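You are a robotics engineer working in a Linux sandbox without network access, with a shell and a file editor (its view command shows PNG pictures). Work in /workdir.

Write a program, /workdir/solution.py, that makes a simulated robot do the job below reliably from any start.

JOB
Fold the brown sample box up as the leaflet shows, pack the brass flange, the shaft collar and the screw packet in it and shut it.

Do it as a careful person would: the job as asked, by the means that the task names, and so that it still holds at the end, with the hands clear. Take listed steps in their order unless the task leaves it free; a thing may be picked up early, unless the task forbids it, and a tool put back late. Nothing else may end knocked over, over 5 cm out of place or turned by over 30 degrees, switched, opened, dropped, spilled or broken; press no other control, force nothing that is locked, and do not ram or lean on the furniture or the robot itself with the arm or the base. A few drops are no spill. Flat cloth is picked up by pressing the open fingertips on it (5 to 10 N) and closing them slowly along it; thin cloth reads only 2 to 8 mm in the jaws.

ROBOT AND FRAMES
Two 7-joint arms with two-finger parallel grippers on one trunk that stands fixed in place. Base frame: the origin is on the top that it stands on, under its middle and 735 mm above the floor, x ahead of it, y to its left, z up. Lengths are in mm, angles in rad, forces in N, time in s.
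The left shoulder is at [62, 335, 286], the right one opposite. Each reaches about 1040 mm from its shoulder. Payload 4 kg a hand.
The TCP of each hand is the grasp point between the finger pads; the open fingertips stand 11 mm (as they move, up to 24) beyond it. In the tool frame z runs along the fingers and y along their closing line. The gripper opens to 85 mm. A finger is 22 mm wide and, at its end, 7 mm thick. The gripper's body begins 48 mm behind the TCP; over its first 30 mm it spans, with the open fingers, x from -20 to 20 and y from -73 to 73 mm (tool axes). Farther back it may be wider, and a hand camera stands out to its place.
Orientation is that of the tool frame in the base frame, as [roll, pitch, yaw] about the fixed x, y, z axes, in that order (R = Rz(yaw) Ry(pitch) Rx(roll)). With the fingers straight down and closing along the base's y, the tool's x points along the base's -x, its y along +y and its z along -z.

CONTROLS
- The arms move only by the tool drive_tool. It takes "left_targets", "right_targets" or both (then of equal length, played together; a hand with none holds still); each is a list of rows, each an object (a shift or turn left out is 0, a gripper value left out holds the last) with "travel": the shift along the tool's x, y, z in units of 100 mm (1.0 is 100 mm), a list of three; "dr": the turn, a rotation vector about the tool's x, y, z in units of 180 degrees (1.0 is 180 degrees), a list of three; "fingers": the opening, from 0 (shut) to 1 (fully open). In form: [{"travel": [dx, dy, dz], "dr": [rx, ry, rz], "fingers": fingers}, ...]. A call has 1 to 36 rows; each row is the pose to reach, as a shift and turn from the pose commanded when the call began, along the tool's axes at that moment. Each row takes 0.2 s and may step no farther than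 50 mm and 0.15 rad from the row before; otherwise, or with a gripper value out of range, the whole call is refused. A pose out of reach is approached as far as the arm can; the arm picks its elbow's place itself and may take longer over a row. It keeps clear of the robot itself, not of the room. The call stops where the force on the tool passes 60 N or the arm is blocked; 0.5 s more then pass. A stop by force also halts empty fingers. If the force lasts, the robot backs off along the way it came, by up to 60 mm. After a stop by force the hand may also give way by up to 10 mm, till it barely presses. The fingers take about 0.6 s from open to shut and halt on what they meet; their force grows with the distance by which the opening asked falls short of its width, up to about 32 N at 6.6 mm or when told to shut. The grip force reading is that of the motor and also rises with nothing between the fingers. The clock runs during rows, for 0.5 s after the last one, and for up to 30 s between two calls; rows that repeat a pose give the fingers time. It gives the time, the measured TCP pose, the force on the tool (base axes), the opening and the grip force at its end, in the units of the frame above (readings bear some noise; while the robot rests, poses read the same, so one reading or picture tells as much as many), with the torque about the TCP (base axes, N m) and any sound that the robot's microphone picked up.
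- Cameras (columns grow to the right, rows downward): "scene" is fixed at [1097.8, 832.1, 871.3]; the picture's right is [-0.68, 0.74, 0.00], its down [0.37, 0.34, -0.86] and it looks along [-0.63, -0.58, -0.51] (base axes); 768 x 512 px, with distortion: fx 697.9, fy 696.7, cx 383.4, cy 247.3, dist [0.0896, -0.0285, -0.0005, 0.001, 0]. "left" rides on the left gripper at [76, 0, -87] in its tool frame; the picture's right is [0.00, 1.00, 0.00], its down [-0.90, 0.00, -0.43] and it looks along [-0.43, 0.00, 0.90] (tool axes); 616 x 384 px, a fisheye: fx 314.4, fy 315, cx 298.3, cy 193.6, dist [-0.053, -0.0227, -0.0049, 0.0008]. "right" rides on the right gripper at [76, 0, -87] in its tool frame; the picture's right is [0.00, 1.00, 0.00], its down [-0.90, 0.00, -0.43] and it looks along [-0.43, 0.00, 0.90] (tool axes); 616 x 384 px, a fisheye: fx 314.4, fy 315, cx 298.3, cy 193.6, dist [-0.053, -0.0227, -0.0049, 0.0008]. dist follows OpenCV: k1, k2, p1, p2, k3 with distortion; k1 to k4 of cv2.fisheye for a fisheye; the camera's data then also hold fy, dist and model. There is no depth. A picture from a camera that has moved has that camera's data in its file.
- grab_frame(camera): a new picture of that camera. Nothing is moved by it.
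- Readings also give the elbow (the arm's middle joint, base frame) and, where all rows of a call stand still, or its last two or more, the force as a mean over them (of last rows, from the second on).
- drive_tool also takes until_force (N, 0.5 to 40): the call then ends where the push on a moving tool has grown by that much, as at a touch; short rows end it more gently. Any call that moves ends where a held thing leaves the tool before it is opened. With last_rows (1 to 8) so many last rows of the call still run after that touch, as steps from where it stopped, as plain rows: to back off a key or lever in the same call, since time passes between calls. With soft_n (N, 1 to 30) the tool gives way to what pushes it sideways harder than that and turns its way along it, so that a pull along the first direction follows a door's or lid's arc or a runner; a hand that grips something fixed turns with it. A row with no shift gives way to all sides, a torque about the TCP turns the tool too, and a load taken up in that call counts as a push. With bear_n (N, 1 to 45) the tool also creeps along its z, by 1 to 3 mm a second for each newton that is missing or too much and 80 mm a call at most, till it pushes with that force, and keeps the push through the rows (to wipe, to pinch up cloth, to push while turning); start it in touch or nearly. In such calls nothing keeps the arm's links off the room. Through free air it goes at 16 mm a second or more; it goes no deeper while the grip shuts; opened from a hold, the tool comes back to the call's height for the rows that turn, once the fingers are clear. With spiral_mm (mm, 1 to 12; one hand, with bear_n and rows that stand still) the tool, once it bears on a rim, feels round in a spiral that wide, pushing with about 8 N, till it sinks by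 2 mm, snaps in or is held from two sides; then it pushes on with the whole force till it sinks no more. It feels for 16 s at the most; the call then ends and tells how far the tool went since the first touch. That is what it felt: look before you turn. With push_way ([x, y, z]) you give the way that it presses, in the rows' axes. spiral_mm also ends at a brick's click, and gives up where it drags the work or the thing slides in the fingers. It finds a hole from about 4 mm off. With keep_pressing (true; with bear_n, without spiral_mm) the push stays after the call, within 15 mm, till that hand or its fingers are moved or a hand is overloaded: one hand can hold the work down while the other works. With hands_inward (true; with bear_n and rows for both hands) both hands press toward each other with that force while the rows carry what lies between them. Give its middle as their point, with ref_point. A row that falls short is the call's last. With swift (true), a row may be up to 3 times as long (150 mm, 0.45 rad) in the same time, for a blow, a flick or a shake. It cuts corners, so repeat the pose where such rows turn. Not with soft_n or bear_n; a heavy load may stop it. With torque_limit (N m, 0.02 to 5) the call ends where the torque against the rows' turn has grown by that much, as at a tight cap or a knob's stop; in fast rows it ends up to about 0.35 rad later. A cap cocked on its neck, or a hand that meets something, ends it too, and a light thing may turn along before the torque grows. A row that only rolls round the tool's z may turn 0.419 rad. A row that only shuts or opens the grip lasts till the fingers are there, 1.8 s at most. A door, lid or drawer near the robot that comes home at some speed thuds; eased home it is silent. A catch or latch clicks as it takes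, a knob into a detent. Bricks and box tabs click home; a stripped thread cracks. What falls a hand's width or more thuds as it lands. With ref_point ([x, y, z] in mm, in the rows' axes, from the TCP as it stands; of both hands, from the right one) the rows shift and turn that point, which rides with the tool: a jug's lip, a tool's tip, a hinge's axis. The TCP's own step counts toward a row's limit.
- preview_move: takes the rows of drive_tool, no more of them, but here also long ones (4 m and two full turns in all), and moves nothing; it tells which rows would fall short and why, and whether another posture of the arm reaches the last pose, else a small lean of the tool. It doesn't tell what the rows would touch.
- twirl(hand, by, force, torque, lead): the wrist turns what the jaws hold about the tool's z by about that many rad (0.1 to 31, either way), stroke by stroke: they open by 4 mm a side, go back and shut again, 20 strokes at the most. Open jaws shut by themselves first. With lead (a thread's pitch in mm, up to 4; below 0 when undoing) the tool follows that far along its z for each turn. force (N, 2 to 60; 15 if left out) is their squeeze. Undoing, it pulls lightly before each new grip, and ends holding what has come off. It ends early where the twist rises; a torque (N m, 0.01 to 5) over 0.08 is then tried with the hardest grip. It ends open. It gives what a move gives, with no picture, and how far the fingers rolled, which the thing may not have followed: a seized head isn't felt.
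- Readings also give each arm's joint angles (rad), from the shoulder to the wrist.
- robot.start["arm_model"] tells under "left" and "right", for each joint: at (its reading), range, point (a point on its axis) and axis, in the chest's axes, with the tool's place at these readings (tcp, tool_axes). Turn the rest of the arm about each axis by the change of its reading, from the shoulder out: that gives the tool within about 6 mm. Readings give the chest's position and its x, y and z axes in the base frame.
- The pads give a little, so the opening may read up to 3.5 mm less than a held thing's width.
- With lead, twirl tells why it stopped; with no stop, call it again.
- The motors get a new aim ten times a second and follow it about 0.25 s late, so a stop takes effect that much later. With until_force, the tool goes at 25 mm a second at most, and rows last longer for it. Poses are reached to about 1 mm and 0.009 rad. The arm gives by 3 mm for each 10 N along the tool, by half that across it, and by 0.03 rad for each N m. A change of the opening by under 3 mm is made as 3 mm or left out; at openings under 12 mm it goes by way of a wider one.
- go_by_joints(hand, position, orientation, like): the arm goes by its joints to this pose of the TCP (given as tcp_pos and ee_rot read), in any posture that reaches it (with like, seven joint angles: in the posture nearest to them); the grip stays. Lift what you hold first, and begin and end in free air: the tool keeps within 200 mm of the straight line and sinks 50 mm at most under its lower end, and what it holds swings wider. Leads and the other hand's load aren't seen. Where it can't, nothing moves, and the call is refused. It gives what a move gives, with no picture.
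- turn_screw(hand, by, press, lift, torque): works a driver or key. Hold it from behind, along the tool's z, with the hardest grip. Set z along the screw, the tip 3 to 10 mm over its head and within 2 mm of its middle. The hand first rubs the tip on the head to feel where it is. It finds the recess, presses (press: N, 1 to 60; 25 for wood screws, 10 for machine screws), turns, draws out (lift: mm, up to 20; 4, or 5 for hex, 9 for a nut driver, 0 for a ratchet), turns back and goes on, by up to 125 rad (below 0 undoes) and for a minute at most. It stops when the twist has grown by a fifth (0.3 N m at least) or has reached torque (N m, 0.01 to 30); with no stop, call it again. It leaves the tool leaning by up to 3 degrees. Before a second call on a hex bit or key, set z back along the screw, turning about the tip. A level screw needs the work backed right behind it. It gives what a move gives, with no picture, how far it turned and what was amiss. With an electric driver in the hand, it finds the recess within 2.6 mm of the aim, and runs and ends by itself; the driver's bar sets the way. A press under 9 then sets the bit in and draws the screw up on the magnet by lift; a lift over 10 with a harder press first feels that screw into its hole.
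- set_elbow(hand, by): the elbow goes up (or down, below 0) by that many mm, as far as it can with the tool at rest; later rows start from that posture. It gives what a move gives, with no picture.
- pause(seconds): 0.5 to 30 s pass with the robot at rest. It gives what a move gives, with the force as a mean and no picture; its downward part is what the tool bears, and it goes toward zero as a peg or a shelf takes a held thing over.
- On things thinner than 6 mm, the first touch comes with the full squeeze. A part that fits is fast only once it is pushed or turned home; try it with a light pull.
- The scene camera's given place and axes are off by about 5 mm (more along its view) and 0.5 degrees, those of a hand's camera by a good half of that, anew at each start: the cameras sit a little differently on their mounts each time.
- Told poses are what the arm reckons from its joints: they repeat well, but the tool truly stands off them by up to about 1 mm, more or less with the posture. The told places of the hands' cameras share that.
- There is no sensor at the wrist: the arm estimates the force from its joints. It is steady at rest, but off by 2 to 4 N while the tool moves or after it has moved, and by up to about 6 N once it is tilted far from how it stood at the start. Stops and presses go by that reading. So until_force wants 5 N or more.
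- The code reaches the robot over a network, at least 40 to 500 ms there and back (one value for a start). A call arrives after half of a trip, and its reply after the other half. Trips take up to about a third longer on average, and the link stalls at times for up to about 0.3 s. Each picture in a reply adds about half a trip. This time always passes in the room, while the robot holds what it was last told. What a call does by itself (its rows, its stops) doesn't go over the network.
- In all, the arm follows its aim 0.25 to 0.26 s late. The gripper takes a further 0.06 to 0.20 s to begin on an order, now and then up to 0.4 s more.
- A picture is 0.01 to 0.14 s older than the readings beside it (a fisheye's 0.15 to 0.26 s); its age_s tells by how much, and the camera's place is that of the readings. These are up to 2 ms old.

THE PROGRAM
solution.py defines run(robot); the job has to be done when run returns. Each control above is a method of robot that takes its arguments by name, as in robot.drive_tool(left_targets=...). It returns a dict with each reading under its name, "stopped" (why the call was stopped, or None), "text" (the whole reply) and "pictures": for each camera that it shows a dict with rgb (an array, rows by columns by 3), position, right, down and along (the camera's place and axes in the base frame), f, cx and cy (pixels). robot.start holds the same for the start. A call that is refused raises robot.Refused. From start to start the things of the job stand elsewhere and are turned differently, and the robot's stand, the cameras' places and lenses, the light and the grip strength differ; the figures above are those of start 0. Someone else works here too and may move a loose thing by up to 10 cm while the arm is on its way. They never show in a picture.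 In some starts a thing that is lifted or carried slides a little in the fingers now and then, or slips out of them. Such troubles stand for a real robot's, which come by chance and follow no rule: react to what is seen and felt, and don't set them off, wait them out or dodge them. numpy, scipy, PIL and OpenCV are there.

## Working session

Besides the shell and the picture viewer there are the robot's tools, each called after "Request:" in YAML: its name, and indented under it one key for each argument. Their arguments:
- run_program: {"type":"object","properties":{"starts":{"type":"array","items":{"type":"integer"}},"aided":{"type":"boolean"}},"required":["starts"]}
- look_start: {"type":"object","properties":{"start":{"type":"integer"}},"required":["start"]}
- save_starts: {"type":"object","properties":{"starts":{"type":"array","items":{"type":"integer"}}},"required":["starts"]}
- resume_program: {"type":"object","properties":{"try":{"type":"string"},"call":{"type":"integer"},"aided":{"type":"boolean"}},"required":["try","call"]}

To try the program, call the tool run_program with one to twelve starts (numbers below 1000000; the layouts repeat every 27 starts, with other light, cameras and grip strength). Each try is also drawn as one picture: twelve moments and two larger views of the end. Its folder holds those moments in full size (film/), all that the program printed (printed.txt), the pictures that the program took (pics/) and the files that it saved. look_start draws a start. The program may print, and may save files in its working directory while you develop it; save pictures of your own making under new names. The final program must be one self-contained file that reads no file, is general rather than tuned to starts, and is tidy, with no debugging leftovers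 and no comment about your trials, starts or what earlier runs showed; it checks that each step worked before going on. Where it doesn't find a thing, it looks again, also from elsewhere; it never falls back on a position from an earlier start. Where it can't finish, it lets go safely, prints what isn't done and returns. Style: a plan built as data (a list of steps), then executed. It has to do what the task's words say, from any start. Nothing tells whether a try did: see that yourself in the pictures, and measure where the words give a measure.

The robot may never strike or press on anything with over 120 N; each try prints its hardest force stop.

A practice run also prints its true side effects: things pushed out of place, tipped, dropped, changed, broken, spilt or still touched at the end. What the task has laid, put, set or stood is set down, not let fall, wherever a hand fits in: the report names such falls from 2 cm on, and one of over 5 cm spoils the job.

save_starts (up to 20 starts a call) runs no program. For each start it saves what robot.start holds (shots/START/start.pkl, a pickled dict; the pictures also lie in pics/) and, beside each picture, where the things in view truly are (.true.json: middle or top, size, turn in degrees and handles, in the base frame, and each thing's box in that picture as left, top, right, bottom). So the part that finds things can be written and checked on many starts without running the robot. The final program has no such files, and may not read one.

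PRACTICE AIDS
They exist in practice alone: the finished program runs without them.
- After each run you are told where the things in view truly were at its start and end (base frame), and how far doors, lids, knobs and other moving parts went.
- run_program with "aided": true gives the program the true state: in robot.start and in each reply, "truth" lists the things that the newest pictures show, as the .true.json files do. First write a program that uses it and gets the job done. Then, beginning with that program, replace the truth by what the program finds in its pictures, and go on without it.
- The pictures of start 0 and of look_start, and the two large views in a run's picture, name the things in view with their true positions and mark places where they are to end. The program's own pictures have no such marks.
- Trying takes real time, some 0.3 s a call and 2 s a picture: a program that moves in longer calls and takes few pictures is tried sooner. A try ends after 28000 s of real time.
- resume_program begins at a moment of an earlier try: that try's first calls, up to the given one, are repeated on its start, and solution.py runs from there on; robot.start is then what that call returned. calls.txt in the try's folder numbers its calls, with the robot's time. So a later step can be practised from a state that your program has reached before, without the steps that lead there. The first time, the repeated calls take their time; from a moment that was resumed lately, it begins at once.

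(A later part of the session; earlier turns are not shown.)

```bash
cd /workdir; ls; wc -l src/*.py; cat my/mk.sh; cat src/a_head.py src/b_arm.py
```

```text
my
pics
runs
shots
solution.py
src
start0
  114 src/a_head.py
  110 src/b_arm.py
   78 src/c_box.py
  232 src/d_folds.py
  148 src/dev.py
  286 src/e_see.py
  275 src/f_room.py
  147 src/g_plan.py
  411 src/h_job.py
   22 src/i_run.py
   12 src/s1.py
    8 src/x1.py
 1843 total
cd /workdir/src; cat [a-i]_*.py $1 > ../solution.py
"""Fold the brown sample box, pack the flange, the collar and the screw packet, and shut it.

Lengths are in mm, angles in degrees. The box frame has its origin under the middle of the box's
floor, x toward one side wall and y toward the lid. Every fold is written down as hand strokes in
that frame; the box is then placed where both arms can make these strokes.
"""
import re
from collections import namedtuple
from itertools import product, takewhile

import cv2
import numpy as np
from scipy import ndimage, sparse
from scipy.optimize import least_squares
from scipy.sparse.csgraph import dijkstra
from scipy.spatial.transform import Rotation

HANDS = ("left", "right")
OTHER = {"left": "right", "right": "left"}
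SIDE = {"left": 1, "right": -1}
UP = np.array([0.0, 0.0, 1.0])


class Trouble(Exception):
    """Something did not go as meant; the step may be tried again."""


# ---------------------------------------------------------------------------------- geometry

Pose = namedtuple("Pose", "p R gap")  # TCP, tool axes, opening of the fingers


def sin(deg):
    return np.sin(np.radians(deg))


def cos(deg):
    return np.cos(np.radians(deg))


def wrap(deg):
    return (deg + 180) % 360 - 180


def heading(deg):
    return np.stack([cos(deg), sin(deg), np.zeros_like(deg, float)], -1)


def azimuth(v):
    return np.degrees(np.arctan2(v[..., 1], v[..., 0]))


def dot(a, b):
    return np.einsum("...i,...i->...", a, b)


def norm(v):
    return np.sqrt(dot(v, v))


def turn(vector):
    """Rotation matrix of a rotation vector in degrees."""
    return Rotation.from_rotvec(np.radians(vector)).as_matrix()


def placed(points, place):
    """Box-frame points (n, 3) in the base frame, for one place (x, y, yaw) or an array of them."""
    place = np.asarray(place, float)
    yaw = place[..., 2]
    axes = np.stack([heading(yaw), heading(yaw + 90), UP + 0 * place, place * (1, 1, 0)], -2)
    return np.c_[points, np.ones(len(points))] @ axes


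def at_height(points, z):
    return np.concatenate([points[..., :2], np.full(points.shape[:-1] + (1,), float(z))], -1)


def carried(pose, place):
    """A box-frame pose in the base frame."""
    return Pose(placed([pose.p], place)[0], turn(UP * place[2]) @ pose.R, pose.gap)


def aim(camera, toward=0.0, lean=0.0):
    """Tool axes with the fingers down, the camera to one side and the wrist leaning to another."""
    upright = np.column_stack([heading(camera), heading(camera - 90), -UP])
    return turn(heading(toward + 90) * lean) @ upright


def finger_reach(gap):
    """How far the fingertips stand beyond the TCP."""
    return 24 - 13 * (gap / 85) ** 2.2


def tip(x, y, z, R, edge=(0, 0), gap=0.0):
    """The pose that puts a point of the fingertips' end plane (edge: its tool x, y) at x, y, z."""
    return Pose(np.array([x, y, z], float) - R @ [edge[0], edge[1], finger_reach(gap)], R, gap)


def raised(pose, by):
    return pose._replace(p=pose.p + UP * by)


def tip_of(pose):
    return pose.p + pose.R[:, 2] * finger_reach(pose.gap)


def mirrored(pose):
    flip = np.diag([-1.0, 1, 1])
    return Pose(flip @ pose.p, flip @ pose.R @ np.diag([1.0, -1, 1]), pose.gap)


def grid(*axes):
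    return np.stack(np.meshgrid(*axes, indexing="ij"), -1).astype(float)


# -------------------------------------------------------------------------------------- arms

SHOULDER = {"left": np.array([60.0, 330, 286]), "right": np.array([60.0, -330, 286])}
UPPER_ARM, FOREARM, WRIST_TO_TCP, LINK = 421.0, 314.0, 309.5, 52.0
NEAREST_WRIST, FARTHEST_WRIST, MOST_ROLL = 252.0, 700.0, 155.0
OVERHEAD = 320.0  # a hand this high passes over everything on the table


def wrist_of(pose):
    return pose.p - WRIST_TO_TCP * pose.R[:, 2]


def forearm_of(hand, wrist):
    """Direction from the raised elbow to the wrist, and the elbow's axis."""
    span = wrist - SHOULDER[hand]
    length = norm(span)
    bend = np.arccos(np.clip((FOREARM**2 + length**2 - UPPER_ARM**2) / (2 * FOREARM * length), -1, 1))
    slope = (np.arcsin(span[..., 2] / length) - bend)[..., None]
    return np.cos(slope) * heading(azimuth(span)) + np.sin(slope) * UP, heading(azimuth(span) + 90)


def least_radius(wrist_height):
    """How far out a wrist this high must be for the upper arm to lean forward."""
    under_elbow = SHOULDER["left"][2] + UPPER_ARM - 3 - wrist_height
    return 46 + np.sqrt(np.maximum(FOREARM**2 - under_elbow**2, 0))


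def reach_margin(hand, wrist, camera, fingers):
    """How far (about in mm) the arm stays from its limits; camera, fingers: the tool's x and z."""
    span = wrist - SHOULDER[hand]
    length = norm(span)
    along, axis = forearm_of(hand, wrist)
    outward = np.cross(along, axis)
    straight = camera - (dot(camera, along) / (1 + dot(fingers, along)))[..., None] * (along + fingers)
    twist = np.degrees(np.arctan2(dot(straight, axis), dot(straight, outward)))
    bend = np.degrees(np.arccos(np.clip(dot(fingers, along), -1, 1)))
    swivel = np.degrees(np.arctan2(-dot(fingers, axis), np.abs(dot(fingers, outward))))
    roll = np.maximum(np.abs(twist), np.abs(twist - swivel * np.minimum(1, bend / 20)))
    return np.min([length - NEAREST_WRIST, FARTHEST_WRIST - length, MOST_ROLL - roll, 108 - bend,
                   160 - np.abs(azimuth(span)), norm(span[..., :2]) - least_radius(wrist[..., 2]) + 15], 0)


def hand_balls(pose):
    """Balls (x, y, z, radius) that cover the hand up to the wrist."""
    half, end = pose.gap / 2, finger_reach(pose.gap)
    balls = [(0, 0, -62, 26), (0, 0, -105, 39), (0, 0, -150, 41), (0, 0, -200, 41), (0, 0, -250, 44),
             (0, 0, -WRIST_TO_TCP, 58), (-40, 0, -101, 23), (80, 0, -101, 26), (48, 0, -112, 15)]
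    for s in (-1, 1):
        balls += [(0, s * (half + 3), end - 8, 10), (0, s * (half + 4), end - 25, 12),
                  (0, s * (half + 13), end - 46, 20), (0, s * (41 + half / 4), -50, 24),
                  (57, s * 22, -153, 26)]
    balls = np.array(balls, float)
    balls[:, :3] = pose.p + balls[:, :3] @ pose.R.T
    return balls


def arm_balls(hand, pose):
    wrist = wrist_of(pose)
    elbow = wrist - FOREARM * forearm_of(hand, wrist)[0]
    links = np.r_[np.linspace(wrist, elbow, 7)[1:], np.linspace(elbow, SHOULDER[hand], 8)[1:-1]]
    return np.r_[hand_balls(pose), np.c_[links, np.full(len(links), LINK)]]


def ball_gap(a, b):
    return (norm(a[:, None, :3] - b[:, :3]) - a[:, None, 3] - b[:, 3]).min()


def posture(hand, pose):
    """A pose as the wrist's x and y from the shoulder, the TCP's z, the roll and two leans."""
    span = wrist_of(pose) - SHOULDER[hand]
    tilt = np.cross(-UP, pose.R[:, 2])
    tilt *= np.degrees(np.arccos(np.clip(-pose.R[2, 2], -1, 1))) / max(norm(tilt), 1e-9)
    camera = azimuth((turn(-tilt) @ pose.R)[:, 0])
    return np.r_[span[:2], pose.p[2], wrap(camera - azimuth(span)), (turn(-UP * camera) @ tilt)[:2]]


def posed(hand, numbers, gap, radius=280):
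    """The pose of a posture, with the wrist kept at least radius off the shoulder."""
    R = turn(UP * (azimuth(numbers) + numbers[3])) @ turn([*numbers[4:], 0]) @ aim(0)
    radius = max(norm(numbers[:2]), radius, least_radius(numbers[2] - WRIST_TO_TCP * R[2, 2]))
    wrist = SHOULDER[hand] + radius * heading(azimuth(numbers))
    return Pose(at_height(wrist + WRIST_TO_TCP * R[:, 2], numbers[2]), R, gap)


def glide(hand, start, goal):
    """Poses from start to goal that keep the wrist off the shoulder and never wind it up."""
    a, b = posture(hand, start), posture(hand, goal)
    swing, radius = azimuth(b) - azimuth(a), min(norm(a[:2]), norm(b[:2]), 280)
    length = max(norm((b - a)[:3]) + abs(swing), 5.6 * (abs(swing + b[3] - a[3]) + norm((b - a)[4:])))
    return [posed(hand, row, goal.gap, radius) for row in np.linspace(a, b, int(length / 42) + 2)[1:-1]] + [goal]


def over_the_top(hand, start, goal):
    a, b = (posed(hand, posture(hand, raised(pose, OVERHEAD + 5 - pose.p[2])), goal.gap) for pose in (start, goal))
    return glide(hand, start, a) + glide(hand, a, b) + glide(hand, b, goal)


def upright(hand, bearing, z, roll, radius=0):
    """A pose with open fingers pointing down, at this bearing from the shoulder."""
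    radius = max(radius, least_radius(z + WRIST_TO_TCP))
    return Pose(at_height(SHOULDER[hand] + radius * heading(bearing), z), aim(bearing + roll), 85.0)


def bearing_of(hand, pose):
    return azimuth(wrist_of(pose) - SHOULDER[hand])


def roll_of(hand, pose):
    return wrap(azimuth(pose.R[:, 0]) - bearing_of(hand, pose))
```

```bash
cd /workdir; cat src/c_box.py src/d_folds.py
```

```text
# ----------------------------------------------------------------------------------- the box

Panel = namedtuple("Panel", "parent hinge out outline")  # out: the way it lies from its crease


def strip(y0, y1, half0, half1):
    return [(-half0, y0), (half0, y0), (half1, y1), (-half1, y1)]


def box_panels():
    panels = {
        "floor": Panel(None, (0, 0), 0, strip(-61.5, 61.5, 76.5, 76.5)),
        "front wall": Panel("floor", (0, -61.5), -90, strip(-61.5, -106.5, 76.5, 76.5)),
        "wall top": Panel("front wall", (0, -106.5), -90, strip(-106.5, -113, 74, 74)),
        "inner wall": Panel("wall top", (0, -113), -90, strip(-113, -157, 73, 72)),
        "back wall": Panel("floor", (0, 61.5), 90, strip(61.5, 106.5, 76.5, 76.5)),
        "lid": Panel("back wall", (0, 106.5), 90, strip(106.5, 219.5, 72.5, 72.5)),
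        "lid flap": Panel("lid", (0, 219.5), 90, strip(219.5, 257, 66.5, 56)),
    }
    paired = {
        "side": Panel("floor", (76.5, 0), 0, [(76.5, -58.5), (121, -58.5), (121, 58.5), (76.5, 58.5)]),
        "front ear": Panel("side", (99, -58.5), -90,
                           [(79.5, -58.5), (119.5, -58.5), (119.5, -99), (109.5, -117), (79.5, -117)]),
        "back ear": Panel("side", (99, 58.5), 90,
                          [(79.5, 58.5), (119.5, 58.5), (119.5, 93), (109.5, 111), (79.5, 111)]),
        "lid wing": Panel("lid", (72.5, 176), 0, [(72.5, 113), (80, 115), (92, 126), (102, 140),
                                                  (109, 154), (109, 198), (72.5, 213)]),
        "tab": Panel("inner wall", (41, -157), -90, [(25, -157), (58, -157), (58, -160), (25, -160)]),
    }
    for (side, s), (name, p) in product((("right ", 1), ("left ", -1)), paired.items()):
        panels[side + name] = Panel(side + p.parent if p.parent in paired else p.parent,
                                    (s * p.hinge[0], p.hinge[1]), p.out if s > 0 else 180 - p.out,
                                    [(s * x, y) for x, y in p.outline])
    return panels


PANELS = box_panels()
CARD = 3.0


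def panel_frames(angles):
    """For each panel, the matrix (3, 4) that takes its flat points to their folded places."""
    frames = {}
    for name, panel in PANELS.items():
        own = np.eye(4)
        if angles.get(name):
            pivot = np.array([*panel.hinge, CARD / 2])
            own[:3, :3] = turn(heading(panel.out - 90) * angles[name])
            own[:3, 3] = pivot - own[:3, :3] @ pivot
        frames[name] = frames[panel.parent] @ own if panel.parent else own[:3]
    return frames


def part_way(old, new, part):
    return {name: old.get(name, 0) + (angle - old.get(name, 0)) * part for name, angle in new.items()}


def rim(name, spacing, z):
    """Points round a flat panel (homogeneous), and the directions of the edges they lie on."""
    corners = np.array(PANELS[name].outline, float)
    points, ways = [], []
    for a, b in zip(corners, np.roll(corners, -1, 0)):
        count = int(norm(b - a) / spacing + 0.5)
        points += [[*(a + (b - a) * (i + 0.5) / count), z, 1] for i in range(count)]
        ways += [[*(b - a) / norm(b - a), 0, 0]] * count
    return np.reshape(points, (-1, 4)), np.reshape(ways, (-1, 4))


def slab(name):
    return np.array([(x, y, z, 1) for x, y in PANELS[name].outline for z in (0, CARD)])


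def box_points(angles, spacing=28):
    """A sparse cloud over the edges of all panels, in the box frame."""
    return np.vstack([np.r_[slab(name)[::2], rim(name, spacing, 0)[0]] @ frame.T
                      for name, frame in panel_frames(angles).items()])


# --------------------------------------------------------------------------------- the folds

# role: "hold" or "work"; press: N that the hand keeps bearing down with; dwell: s of rest after it
Stroke = namedtuple("Stroke", "role poses step press dwell", defaults=(46.0, 0, 0))
# ways: alternative lists of strokes; angles: what creases rest at afterwards; least: what will do
Fold = namedtuple("Fold", "name ways angles least")
# how far a holding fingertip must stay from the wall that its hand leans over, by the camera's side
WALL_ROOM = {90: 64, -90: 64, 180: 42}


def swung(hinge, out, angle, radius, off):
    """The point of a panel at this angle that lies radius from the crease and off its middle."""
    along, up = radius * cos(angle) - off * sin(angle), radius * sin(angle) + off * cos(angle)
    return np.array([*hinge, CARD / 2]) + along * heading(out) + up * UP


def poses_of(way, role):
    return [pose for stroke in way if stroke.role == role for pose in stroke.poses]


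def flipped(way):
    return [stroke._replace(poses=[mirrored(pose) for pose in stroke.poses]) for stroke in way]


def usable(ways):
    """Those ways in which the working hand stays off the holding one."""
    def apart(way):
        holder = next(hand_balls(stroke.poses[-1]) for stroke in way if stroke.press)
        return all(ball_gap(holder, hand_balls(pose)) > 0 for pose in poses_of(way, "work"))

    return [way for way in ways if apart(way)]


def corner_drop(R):
    """How far the lowest corner of the shut fingertips lies under their middle."""
    return 11 * abs(R[2, 0]) + 7 * abs(R[2, 1])


def held(x, y, z, R, work, edge=(0, 0), force=30):
    """The working strokes, with the other hand pressing the box down at x, y, z meanwhile."""
    near = tip(x, y, z + 5 + corner_drop(R), R, edge)
    return [Stroke("hold", [raised(near, by) for by in (88, 50, 22, 8, 2, 0)], press=force), *work,
            Stroke("hold", [raised(near, 10), raised(near, 88)])]


def landing(at, hover=100):
    """Down to the table, ever more slowly; at(z) gives the pose."""
    return Stroke("work", [at(z) for z in (hover, 40, 12, 4, 1.5, -0.7)])


def crease_ways(hinge, out, length, peak, dwell, across, aside):
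    """Catch a flat panel by its edge, roll it up and over to peak, so that it rests upright.

    The holding hand keeps off a wall that stands across mm from the crease; where it turns its
    broad side to that, it stands aside of the working one. Both hands may lean along the crease.
    """
    radius, ways = length - 6.5, []
    for tilt, camera in product((0, 13, -13), (90, -90, 180)):
        lean = turn(heading(out) * tilt)
        R = lean @ aim(out)

        def at(angle, radius, off):
            return tip(*swung(hinge, out, angle, radius, off) + UP * 7 * abs(sin(tilt)), R, (-11, 0))

        work = [landing(lambda z: at(0, length + 8, z - CARD / 2)),
                Stroke("work", [at(0, radius, -2.2)], step=3),
                Stroke("work", [at(a, radius, -2) for a in range(6, 91, 6)]),
                Stroke("work", [at(a, radius - 2, -1.5) for a in np.linspace(103, peak, 6)], dwell=dwell),
                Stroke("work", [at(a, radius - 2, -1.5) for a in np.linspace(peak - 12, 62, 7)]
                       + [at(0, radius, 65), at(0, radius, 100)])]
        spot = np.array([*hinge, CARD]) - (across - WALL_ROOM[camera]) * heading(out)
        spot += aside * sin(camera) * heading(out + 90)
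        ways.append(held(*spot, lean @ aim(out + camera, out + 180, 17), work))
    return usable(ways)


def ear_ways(end):
    """Sweep an ear of the right side inward, then squeeze it against that side; end: its y sign."""
    ways = []
    for camera, holder_camera, tilt in product((-90, 90), (180, 90, -90), (0, 13, -13)):
        R = aim(camera)

        def at(x, y, z, gap):
            return tip(x + gap / 2, end * y, z, R, gap=gap)

        def swept(angle):
            along, across = heading(angle + 90)[:2], heading(angle)[:2]
            corners = np.array([(0, 11), (0, -11), (-7, 11), (-7, -11), (-13, 8), (-13, -8)])
            depth = -corners @ across
            touch = np.average(corners, 0, np.exp(depth - depth.max()))
            x, y = ((76.5, 58.5) + (44 - max(0, angle - 60) / 10 - touch @ along) * along
                    + (CARD / 2 + depth.max()) * across)
            return at(x, y, np.interp(angle, (-10, 20), (5, 9)), 51 * np.clip((angle - 30) / 60, 0, 1))

        work = [Stroke("work", [at(140, 86, z, 0) for z in (100, 60, 30, 12, 6)] + [swept(-40), swept(-25)]),
                Stroke("work", [swept(angle) for angle in (-15, -10, -5, 0, 5, 10, 15, *range(20, 131, 10))]),
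                Stroke("work", [at(66, 34.5, 10, 12)] * 4),
                Stroke("work", [at(58, 34.5, 10, 20)] * 2 + [at(55, 34.5, z, 20) for z in (30, 45, 60, 100)])]
        holder = turn(heading(0) * tilt) @ aim(holder_camera, 180, 17)
        ways.append(held(WALL_ROOM[holder_camera] - 76.5, 0, CARD, holder, work, force=15))
    return usable(ways)


def front_held(work, cameras):
    return usable([held(WALL_ROOM[camera] - 76.5, 26, CARD, aim(camera, 170, 18), work) for camera in cameras])


def front_wall_ways():
    """Roll the inner wall up by its edge, pinch it and draw the front wall upright by it."""
    def edge(angle, radius, off=-2.2):
        return tip(*swung((42, -110), -90, angle, radius, off), aim(-90), (-11, 0))

    def pinch(y, z, gap):
        return tip(35, y + gap / 2, z, aim(0), gap=gap)

    def drawn(angle, gap=0):
        return pinch(-61 - 45 * cos(angle) - gap / 2, 24.5 + 45 * sin(angle), gap)

    work = [landing(lambda z: edge(0, 57, z - CARD / 2)),
            Stroke("work", [edge(0, 47)], step=3),
            Stroke("work", [edge(a, max(43, 47 - a / 5)) for a in range(7, 71, 7)]),
            Stroke("work", [edge(70, 66), edge(0, 50, 80), pinch(-166, 75, 60), pinch(-166, 20, 60),
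                            pinch(-166, 8, 60)]),
            Stroke("work", [pinch(-150, 14, 55), pinch(-138, 22, 48), pinch(-124, 30, 36),
                            pinch(-110, 34, 22)] + [pinch(-107, 34, 0)] * 3),
            Stroke("work", [drawn(a) for a in (20, 30, 40, 50, 60, 70, 80, 90, 93)], dwell=20),
            Stroke("work", [drawn(a) for a in (90, 80, 70, 60)] + [drawn(60, 20)] * 3
                   + [pinch(-100, 125, 30)])]
    ways = front_held(work, (90, -90, 180))
    return ways + [flipped(way) for way in ways]


def inner_wall_ways():
    """Push the inner wall over and down and close the fingers on both walls.

    The other hand then presses on top, while the fingers work the tabs to and fro over their slots.
    """
    def at(y, z, gap, lean=0):
        """y, z: the inner fingertip."""
        return tip(50, y, z, aim(0, -90, lean), (0, -gap / 2), gap)

    def pinch(gap, z=9):
        return [at(gap / 2 - 58.5, z, gap)] * 3

    over = [[(-125, 125, 0, 25)] + [(y, 64, 0, 25) for y in (-120, -100, -82, -64, -47)],
            [(-47, 64, gap, 25) for gap in (14, 28, 42, 48)],
            [(-45, 60, 45, 28), (-39, 55, 37, 30), (-32, 51, 32, 25)],
            [(-31, 46, 32, 22), (-32, 40, 29.5, 14)],
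            [(-34, 33, 27, 6), (-36, 26, 26, 0), (-36, 18, 26, 0), (-36, 10, 26, 0)],
            [(-42, 10.5, 20, 0), (-48, 12, 14, 0), (-53, 13, 9, 0)]]
    work = [Stroke("work", [at(*row) for row in part]) for part in over] + [Stroke("work", pinch(0, 13))]
    feeling = [Stroke("work", pinch(13) * 2),
               Stroke("work", [at(y, 9, 16) for y in np.linspace(-50, -57, 14)]),
               *[Stroke("work", pinch(gap)) for gap in (0, 12, 0, 14)]]
    ways = []
    for way in front_held(work, (90, -90)):
        R = turn(heading(90) * -6) @ way[0].poses[0].R
        top = [tip(-48, -58, z, R) for z in (90, 62, 56, 53)]
        ways.append([*way, Stroke("hold", top, press=45), *feeling,
                     Stroke("work", [*pinch(26), *pinch(26, 100)]), Stroke("hold", [raised(top[0], 10)])])
    return ways + [flipped(way) for way in ways]


def on_front_wall(y, z):
    return tip(-32, y, z, turn(heading(90) * -10) @ aim(-90, -90, 8), (-11, 0))


def tray_held(work):
    return held(-32, -53, 48, on_front_wall(0, 0).R, work, (-11, 0))


def lid_crease_ways():
    """Hook the lid under its flap and swing it upright; the stiffer back wall stays down."""
    def edge(angle, radius, off=-2):
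        return tip(*swung((10, 106.5), 90, angle, radius, off), aim(-90, 90, np.clip(angle, 0, 8)), (11, 0))

    way = tray_held([landing(lambda z: edge(0, np.interp(z, (0, 12), (121, 135)), z - CARD / 2)),
                     Stroke("work", [edge(0, 114), edge(1.5, 111.5)]
                            + [edge(a, 111) for a in (4, 8, 14, *range(20, 91, 10), 97)], dwell=10),
                     Stroke("work", [edge(a, 111.5) for a in (85, 70, 55, 45)] + [edge(33, 130), edge(50, 175)])])
    return [way, flipped(way)]


def lid_ways():
    """Push the back wall up and lower the lid, while the other hand tucks the flap in.

    The flap is left short of square, so that it springs against the front wall and holds the lid.
    """
    def behind(y, z):
        """Leaning so far aside that the camera passes the flap."""
        return tip(56, y, z, aim(-90, 0, 21), (11, 0))

    def on_top(y, z):
        return tip(30, y, z, aim(-90, 0, 15), (11, 0))

    raising = [Stroke("work", [behind(215, z) for z in (130, 70, 30, 8)]),
               Stroke("work", [behind(170, 8), behind(140, 11), behind(120, 14), behind(109, 14)]
                      + [behind(58 + 45 * cos(a), 14 + 45 * sin(a)) for a in range(10, 71, 10)]
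                      + [behind(65, 57), behind(60, 57)], dwell=10),
               Stroke("work", [behind(62, 72), on_top(35, 102), on_top(5, 124)])]
    shutting = [Stroke("hold", [on_front_wall(-53, 58), on_front_wall(-75, 100)]),
                Stroke("hold", [on_front_wall(-100, 64)]),
                Stroke("work", [on_top(2, 102), on_top(1, 90), on_top(0, 82), on_top(0, 78)]),
                Stroke("hold", [on_front_wall(-80, 62), on_front_wall(-62, 55), on_front_wall(-48, 53)], step=7),
                Stroke("work", [on_top(-2, 72), on_top(-4, 64)]),
                Stroke("hold", [on_front_wall(-75, 58), on_front_wall(-85, 100)]),
                Stroke("work", [on_top(-8, 56), on_top(-10, 51), on_top(-10, 48.5)], dwell=20),
                Stroke("work", [on_top(-10, 54), on_top(-10, 64), on_top(-10, 170)], dwell=5)]
    way = tray_held(raising)[:-1] + shutting
    return [way, flipped(way)]


def both_sides(name, ways, angles, least):
    return [Fold(side + name, own_ways, {side + part: angle for part, angle in angles.items()}, {side + name: least})
            for side, own_ways in (("right ", ways), ("left ", [flipped(way) for way in ways]))]


FOLDS = [
    *both_sides("side", crease_ways((76.5, 0), 0, 44.5, 161, 25, 153, 44),
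                {"side": 92, "front ear": -28, "back ear": -28}, 87),
    *both_sides("front ear", ear_ways(-1), {"front ear": 89}, 70),
    *both_sides("back ear", ear_ways(1), {"back ear": 89}, 70),
    Fold("front wall", front_wall_ways(), {"front wall": 51, "wall top": 15, "inner wall": 12}, {"front wall": 35}),
    Fold("inner wall", inner_wall_ways(), {"front wall": 90, "wall top": 92, "inner wall": 88},
         {"front wall": 84, "inner wall": 75}),
    *both_sides("lid wing", crease_ways((72.5, 172), 0, 36.5, 171, 1, 153, 40), {"lid wing": 94}, 86),
    Fold("lid flap", crease_ways((0, 219.5), 90, 37.5, 140, 0, 160, 0), {"lid flap": 69}, {"lid flap": 58}),
    Fold("lid's crease", lid_crease_ways(), {"lid": 48}, {"lid": 35}),
    Fold("lid", lid_ways(), {"back wall": 87, "lid": 93, "lid flap": 86}, {"back wall": 80, "lid": 84}),
]
TRAY_FOLDS = 8  # these make the open tray; the others shut it
```

```bash
cd /workdir; cat src/e_see.py
```

```text
# ------------------------------------------------------------------------------------ seeing

def robot_balls():
    """Balls over the parts of the robot that stand still: the arms' bases and the camera pole."""
    balls = [(*SHOULDER[hand][:2], z, 50 if z < 240 else 62) for hand in HANDS for z in range(0, 301, 30)]
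    balls += [(0, 0, z, 48) for z in (0, 25)] + [(x, 0, 88, 29) for x in range(-60, 41, 20)]
    balls += [(-0.3 * (z - 90), 0, z, 22) for z in range(110, 600, 30)]
    return np.array(balls, float)


ROBOT = robot_balls()
NEAR_TABLE = at_height(grid(np.arange(0, 281, 10), np.arange(-550, 551, 10)), 0)
PALE_GREEN = np.float32([-0.08, -0.07, 5.1])  # about log(red / green), log(blue / green) and log(green) of the table


def table_cells(size):
    return grid(np.arange(-200, 600, size), np.arange(-700, 700, size))


def ring_mean(image, inner, outer):
    distance = norm(grid(*[np.arange(-outer, outer + 1)] * 2))
    kernel = ((distance >= inner) & (distance <= outer)).astype("f4")
    return cv2.filter2D(image.astype("f4"), -1, kernel / kernel.sum())


class View:
    """One picture, with its colours taken relative to the table's."""

    def __init__(self, camera, picture, mounts, tints, in_the_way):
        self.camera, self.picture, self.mounts, self.in_the_way = camera, picture, mounts, in_the_way
        light = np.log(cv2.GaussianBlur(picture["rgb"].astype("f4"), (0, 0), 0.7) + 4)
        self.colour = np.dstack([light[..., 0] - light[..., 1], light[..., 2] - light[..., 1], light[..., 1]])
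        spots = self.colours(NEAR_TABLE)[:, self.open_to(NEAR_TABLE)].T
        spots = spots[(spots[:, 0] < 0.12) & (spots[:, 2] > 3.9)]
        if camera not in tints and len(spots) > 400:
            greyness = spots[:, 0] + spots[:, 1]
            tints[camera] = np.median(spots[greyness < np.percentile(greyness, 30) + 0.04], 0)
        tint = tints.get(camera, PALE_GREEN)
        bare = spots[norm(spots[:, :2] - tint[:2]) < 0.05]
        self.colour -= np.median(bare, 0) if len(bare) > 50 else tint

    def eye(self, mount=None):
        """The camera's place and axes, corrected for how it sits on its mount."""
        mount = self.mounts[self.camera] if mount is None else mount
        axes = np.column_stack([self.picture[key] for key in ("right", "down", "along")])
        return self.picture["position"] + axes @ mount[:3], axes @ turn(mount[3:])

    def colours(self, points):
        """Warmth, blueness and brightness at points (rows, columns, 3); NaN outside the picture."""
        position, axes = self.eye()
        x, y, z = np.moveaxis((points - position) @ axes, -1, 0)
        off_axis = np.hypot(x, y) + 1e-9
        angle, k = np.arctan2(off_axis, z), self.picture["dist"]
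        if self.picture["model"] == "fisheye":
            spread, seen = angle * np.polyval([*k[::-1], 1], angle**2), angle < 1.03
        else:
            slope = np.tan(np.minimum(angle, 0.8))
            spread, seen = slope * np.polyval([k[4], k[1], k[0], 1], slope**2), angle < 0.8
        u = np.where(seen, self.picture["cx"] + self.picture["f"] * spread * x / off_axis, -9)
        v = self.picture["cy"] + self.picture["fy"] * spread * y / off_axis
        found = cv2.remap(self.colour, u.astype("f4"), v.astype("f4"), cv2.INTER_LINEAR,
                          borderValue=(np.nan,) * 3)
        return np.moveaxis(found, -1, 0)

    def open_to(self, points):
        """Which points are not hidden behind the robot."""
        position = self.eye()[0]
        rays = points - position
        length = norm(rays)[..., None]
        centres, radii = self.in_the_way[:, :3] - position, self.in_the_way[:, 3]
        along = rays @ centres.T / length
        hit = (norm(centres)**2 - along**2 < radii**2) & (along > 0) & (along < length + radii)
        return ~hit[..., norm(centres) > radii + 12].any(-1)

    def pixel_size(self, points):
        return norm(points - self.eye()[0]) / self.picture["f"]


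def is_table(colours):
    warm, blue, bright = colours
    return (np.abs(warm) < 0.065) & (np.abs(blue) < 0.09) & (bright > -1.3)


def is_card(colours):
    warm, blue, bright = colours
    return (warm > 0.19) & (warm < 0.7) & (blue < -0.12) & (blue > -0.1 - 1.3 * warm) & (bright > -1.5)


def cast(points, eye):
    """Where points appear on the table top, seen from eye."""
    stretch = eye[2] / np.maximum(eye[2] - points[..., 2:], 0.15 * eye[2])
    return eye[:2] + (points[..., :2] - eye[:2]) * stretch


def in_box_frame(point, place):
    return turn(-UP * place[2]) @ (point - [place[0], place[1], 0])


def silhouette(frames, eye, size):
    """The box's image on the table top as a square mask round the box frame's origin."""
    mask = np.zeros((int(800 / size),) * 2, np.uint8)
    for name, frame in frames.items():
        corners = (cast(slab(name) @ frame.T, eye)[:, ::-1] + 400) / size
        cv2.fillConvexPoly(mask, cv2.convexHull((corners * 16).round().astype("i4")), 1, shift=4)
    return mask


def search_box(views, angles, around, shift, swing):
    """The place, within shift mm and swing degrees of around, where card and table fit best."""
    size, half = 4, 100
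    span = np.arange(-half - shift // size, half + shift // size) * size
    cells = at_height(grid(around[0] + span, around[1] + span), 0)
    yaws = around[2] + np.arange(-swing, swing + 1, 4.0)
    scores = 0
    for view in views:
        colours = view.colours(cells)
        card, table = is_card(colours).astype("f4"), is_table(colours).astype("f4")
        evidence = card * (cv2.dilate(table, np.ones((25, 25))) + 0.3) - table * 1.3
        layers = []
        for yaw in yaws:
            eye = in_box_frame(view.eye()[0], (*around[:2], yaw))
            mask = silhouette(panel_frames(angles), eye, size)
            mask = cv2.warpAffine(mask, cv2.getRotationMatrix2D((half, half), yaw, 1), mask.shape)
            pattern = 2.0 * mask - cv2.dilate(mask, np.ones((15, 15)))
            layers.append(cv2.matchTemplate(evidence, pattern.astype("f4"), cv2.TM_CCORR))
        scores = scores + np.array(layers)
    k, i, j = np.unravel_index(np.argmax(scores), scores.shape)
    return np.array([around[0] + span[i + half], around[1] + span[j + half], yaws[k]])


RIMS = {name: [np.vstack(part) for part in zip(rim(name, 6, 0), rim(name, 6, CARD))] for name in PANELS}
Edges = namedtuple("Edges", "view panel point normal ray weight missed")


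def find_edges(view, place, angles, reach):
    """Along the box's expected outline: where card truly gives way to table, within reach mm."""
    position, axes = view.eye()
    frames, eye = panel_frames(angles), in_box_frame(position, place)
    mask = silhouette(frames, eye, 0.5)
    panel = np.concatenate([np.full(len(RIMS[name][0]), i) for i, name in enumerate(frames)])
    flat, way = (np.vstack([RIMS[name][k] for name in frames]) for k in (0, 1))
    matrices = np.array(list(frames.values()))[panel]
    spot, ahead = (cast(np.einsum("nij,nj->ni", matrices, p), eye) for p in (flat, flat + way))
    normal = (ahead - spot)[:, ::-1] * (1, -1) / np.maximum(norm(ahead - spot), 1e-6)[:, None]

    def covered(offset):
        i, j = np.clip((spot + normal * offset + 400) * 2, 0, 1599).round().astype(int).T
        return mask[i, j] > 0

    normal[covered(1.0)] *= -1
    keep = covered(-1.0) & covered(-3) & ~covered(0.8) & ~covered(3) & ~covered(6)
    panel, flat, normal = panel[keep], flat[keep], placed(at_height(normal[keep], 0), (0, 0, place[2]))
    spot = placed(at_height(spot[keep], 0), place)
    pixel = np.maximum(view.pixel_size(spot), 0.5)
    steps = np.arange(-60, 61)
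    offsets = steps * pixel[:, None] / 2
    colours = view.colours(spot[:, None] + normal[:, None] * offsets[..., None])
    card, table = (ndimage.uniform_filter1d(test(colours).astype(float), 5) for test in (is_card, is_table))
    fit = (np.roll(card, 5, 1) > 0.7) & (np.roll(table, -6, 1) > 0.7) & (np.abs(steps) < 50)
    fit &= np.abs(offsets) <= reach
    fall = np.nan_to_num(np.roll(colours[0], 2, 1) - np.roll(colours[0], -2, 1))
    best = np.argmax(np.where(fit, fall + 1 - 0.05 * np.abs(offsets) / reach, 0), 1).clip(9, 111)
    profile = np.take_along_axis(colours[0], best[:, None] + np.arange(-7, 8), 1)
    inside, outside = profile[:, :3].mean(1), profile[:, -3:].mean(1)
    found = fit.any(1) & (inside - outside > 0.15)
    share = ((profile[:, 2:-2] - outside[:, None]) / np.maximum(inside - outside, 0.1)[:, None]).clip(0, 1)
    edge = spot + normal * ((steps[best] - 5.5 + share.sum(1)) * pixel / 2)[:, None]
    missed = ~found & ((table[:, 53] > 0.7) | ((card[:, 67] > 0.7) & (colours[2, :, 67] > -0.3)))
    return Edges(view, panel[found], flat[found], normal[found, :2], ((edge - position) @ axes)[found],
                 1 / (0.5 + pixel[found]), panel[missed])


Fit = namedtuple("Fit", "place angles found missed spread")


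def fit_box(views, place, angles, reaches=(12, 5, 3), calibrate=()):
    """Fit the box's place and the bent creases, and if asked the mounts of cameras, to its outline."""
    bent = [name for name, angle in angles.items() if angle]
    first = np.r_[place, [angles[name] for name in bent], np.zeros(6 * len(calibrate))]
    leeway = np.r_[100, 100, 30, [1.5] * len(bent), [1, 1, 1, 0.1, 0.1, 0.1] * len(calibrate)]

    def unpack(x):
        mounts = x[3 + len(bent):].reshape(-1, 6)
        return x[:3], {**angles, **dict(zip(bent, x[3:]))}, dict(zip(calibrate, mounts))

    def errors(x):
        place, angles, mounts = unpack(x)
        matrices, parts = np.array(list(panel_frames(angles).values())), []
        for e in edges:
            position, axes = e.view.eye(mounts.get(e.view.camera))
            model = cast(placed(np.einsum("nij,nj->ni", matrices[e.panel], e.point), place), position)
            rays = e.ray @ axes.T
            seen = position[:2] - rays[:, :2] * position[2] / rays[:, 2:]
            off = ((seen - model) * e.normal).sum(1) * e.weight
            parts.append(off / (1 + (off / 0.8)**2)**0.3)
        return np.r_[np.concatenate(parts), (x - first) / leeway]

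    x = first
    for reach in reaches:
        edges = [find_edges(view, *unpack(x)[:2], reach) for view in views]
        result = least_squares(errors, x, x_scale=leeway.clip(0, 1), max_nfev=12)
        x = result.x
        views[0].mounts.update(unpack(x)[2])
    spread = np.sqrt(np.diag(np.linalg.inv(result.jac.T @ result.jac)))[:3] * (1, 1, 3)
    edges = [find_edges(view, *unpack(x)[:2], 2.5) for view in views]
    return Fit(*unpack(x)[:2], np.concatenate([e.panel for e in edges]),
               np.concatenate([e.missed for e in edges]), spread.max())


def search_shape(views, place, angles, old, new):
    """The angles, for creases that were to go from old to new, at which the box covers the most card."""
    size, seen = 1.6, []
    cells = at_height(grid(*[np.arange(-400, 400, size)] * 2), 0)
    for view in views:
        colours = view.colours(placed(cells.reshape(-1, 3), place).reshape(cells.shape))
        seen.append((in_box_frame(view.eye()[0], place), is_card(colours).astype(int) - is_table(colours)))

    def score(trial):
        frames = panel_frames({**angles, **trial})
        return (sum(evidence[silhouette(frames, eye, size) > 0].sum() for eye, evidence in seen)
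                - sum(abs(trial[name] - new[name]) for name in new))

    first = next(iter(new))
    best = max(({**part_way(old, new, other), first: part_way(old, new, part)[first]}
                for part in np.linspace(0, 1.1, 23) for other in ((0, 0.4, 0.7, 1, 1.3, 1.6) if len(new) > 1 else (1,))),
               key=score)
    for name in [*new] * min(2, len(new)):
        best = max(({**best, name: best[name] + change} for change in range(-30, 31, 3)), key=score)
    return {**angles, **best}


def fit_fold(views, place, angles, old, new):
    """Like fit_box, for a box whose creases may be anywhere between old and new."""
    fit = fit_box(views, place, {**angles, **new})
    return fit_box(views, fit.place, search_shape(views, fit.place, angles, old, new)) if new else fit


def sound(fit):
    return len(fit.found) >= 30 and len(fit.missed) < 0.25 * len(fit.found) and fit.spread < 0.8


def item_marks(name, colours):
    """How well each spot of a top view with 2 mm cells looks like the middle of this item."""
    warm, blue, bright = colours
    if name == "brass flange":
        gold = (warm > 0.15) & (blue < -0.25 - warm)
        return ring_mean(gold, 4, 9) - ring_mean(gold, 14, 17)
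    if name == "screw packet":
        green = packet_mask(colours)
        return ring_mean(green, 0, 12) - ring_mean(green, 19, 23)
    steel = (warm > -0.03) & (warm < 0.2) & (blue > -0.09) & ~(is_table(colours) & (bright < 0.25))
    bright = np.nan_to_num(bright)
    bore = (ring_mean(bright, 6, 9) - ring_mean(bright, 0, 3)) / 0.4
    ground = 1.6 * ring_mean(is_table(colours) | is_card(colours), 14, 17)
    return (ring_mean(steel, 6, 9) - ring_mean(steel, 14, 17)) * bore.clip(0, 1) * ground.clip(0, 1)


def packet_mask(colours):
    """Green, and the white of a label next to it."""
    warm, blue, bright = colours
    green = ((warm < -0.16) & (blue < 0.1)).astype("u1")
    label = (blue > 0.04) & (bright > 0.2) & (ndimage.distance_transform_edt(green == 0) < 17)
    return cv2.morphologyEx(green | label, cv2.MORPH_CLOSE, cv2.getStructuringElement(cv2.MORPH_ELLIPSE, (19, 19)))


def find_item(name, views, cells, floor=0.0):
    """The place (x, y, yaw of its width) of an item among cells (2 mm apart), or None."""
    cells = at_height(cells, floor + (15 if name == "shaft collar" else 9))
    total, weights, tops = 0, 1e-9, []
    for view in views:
        tops.append(view.colours(cells))
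        visible = np.kron(view.open_to(cells[::4, ::4]), np.ones((4, 4)))[:cells.shape[0], :cells.shape[1]]
        weight = (ring_mean(visible * np.isfinite(tops[-1][0]), 0, 10) > 0.8) / view.pixel_size(cells)**3
        total, weights = total + weight * item_marks(name, tops[-1]), weights + weight
    marks = cv2.GaussianBlur(total / weights, (0, 0), 1.5)
    best = np.unravel_index(np.argmax(marks), marks.shape)
    if marks[best] < 0.35:
        return None
    if name != "screw packet":
        return np.r_[cells[best][:2], 0]
    mask = packet_mask(max(tops, key=lambda top: item_marks(name, top)[best]))
    blob = cells[(mask > 0) & (norm(cells - cells[best]) < 37)][:, :2].astype("f4")
    middle, (length, width), yaw = cv2.minAreaRect(blob)
    return np.r_[middle, yaw + 90 * (width < length)]
```

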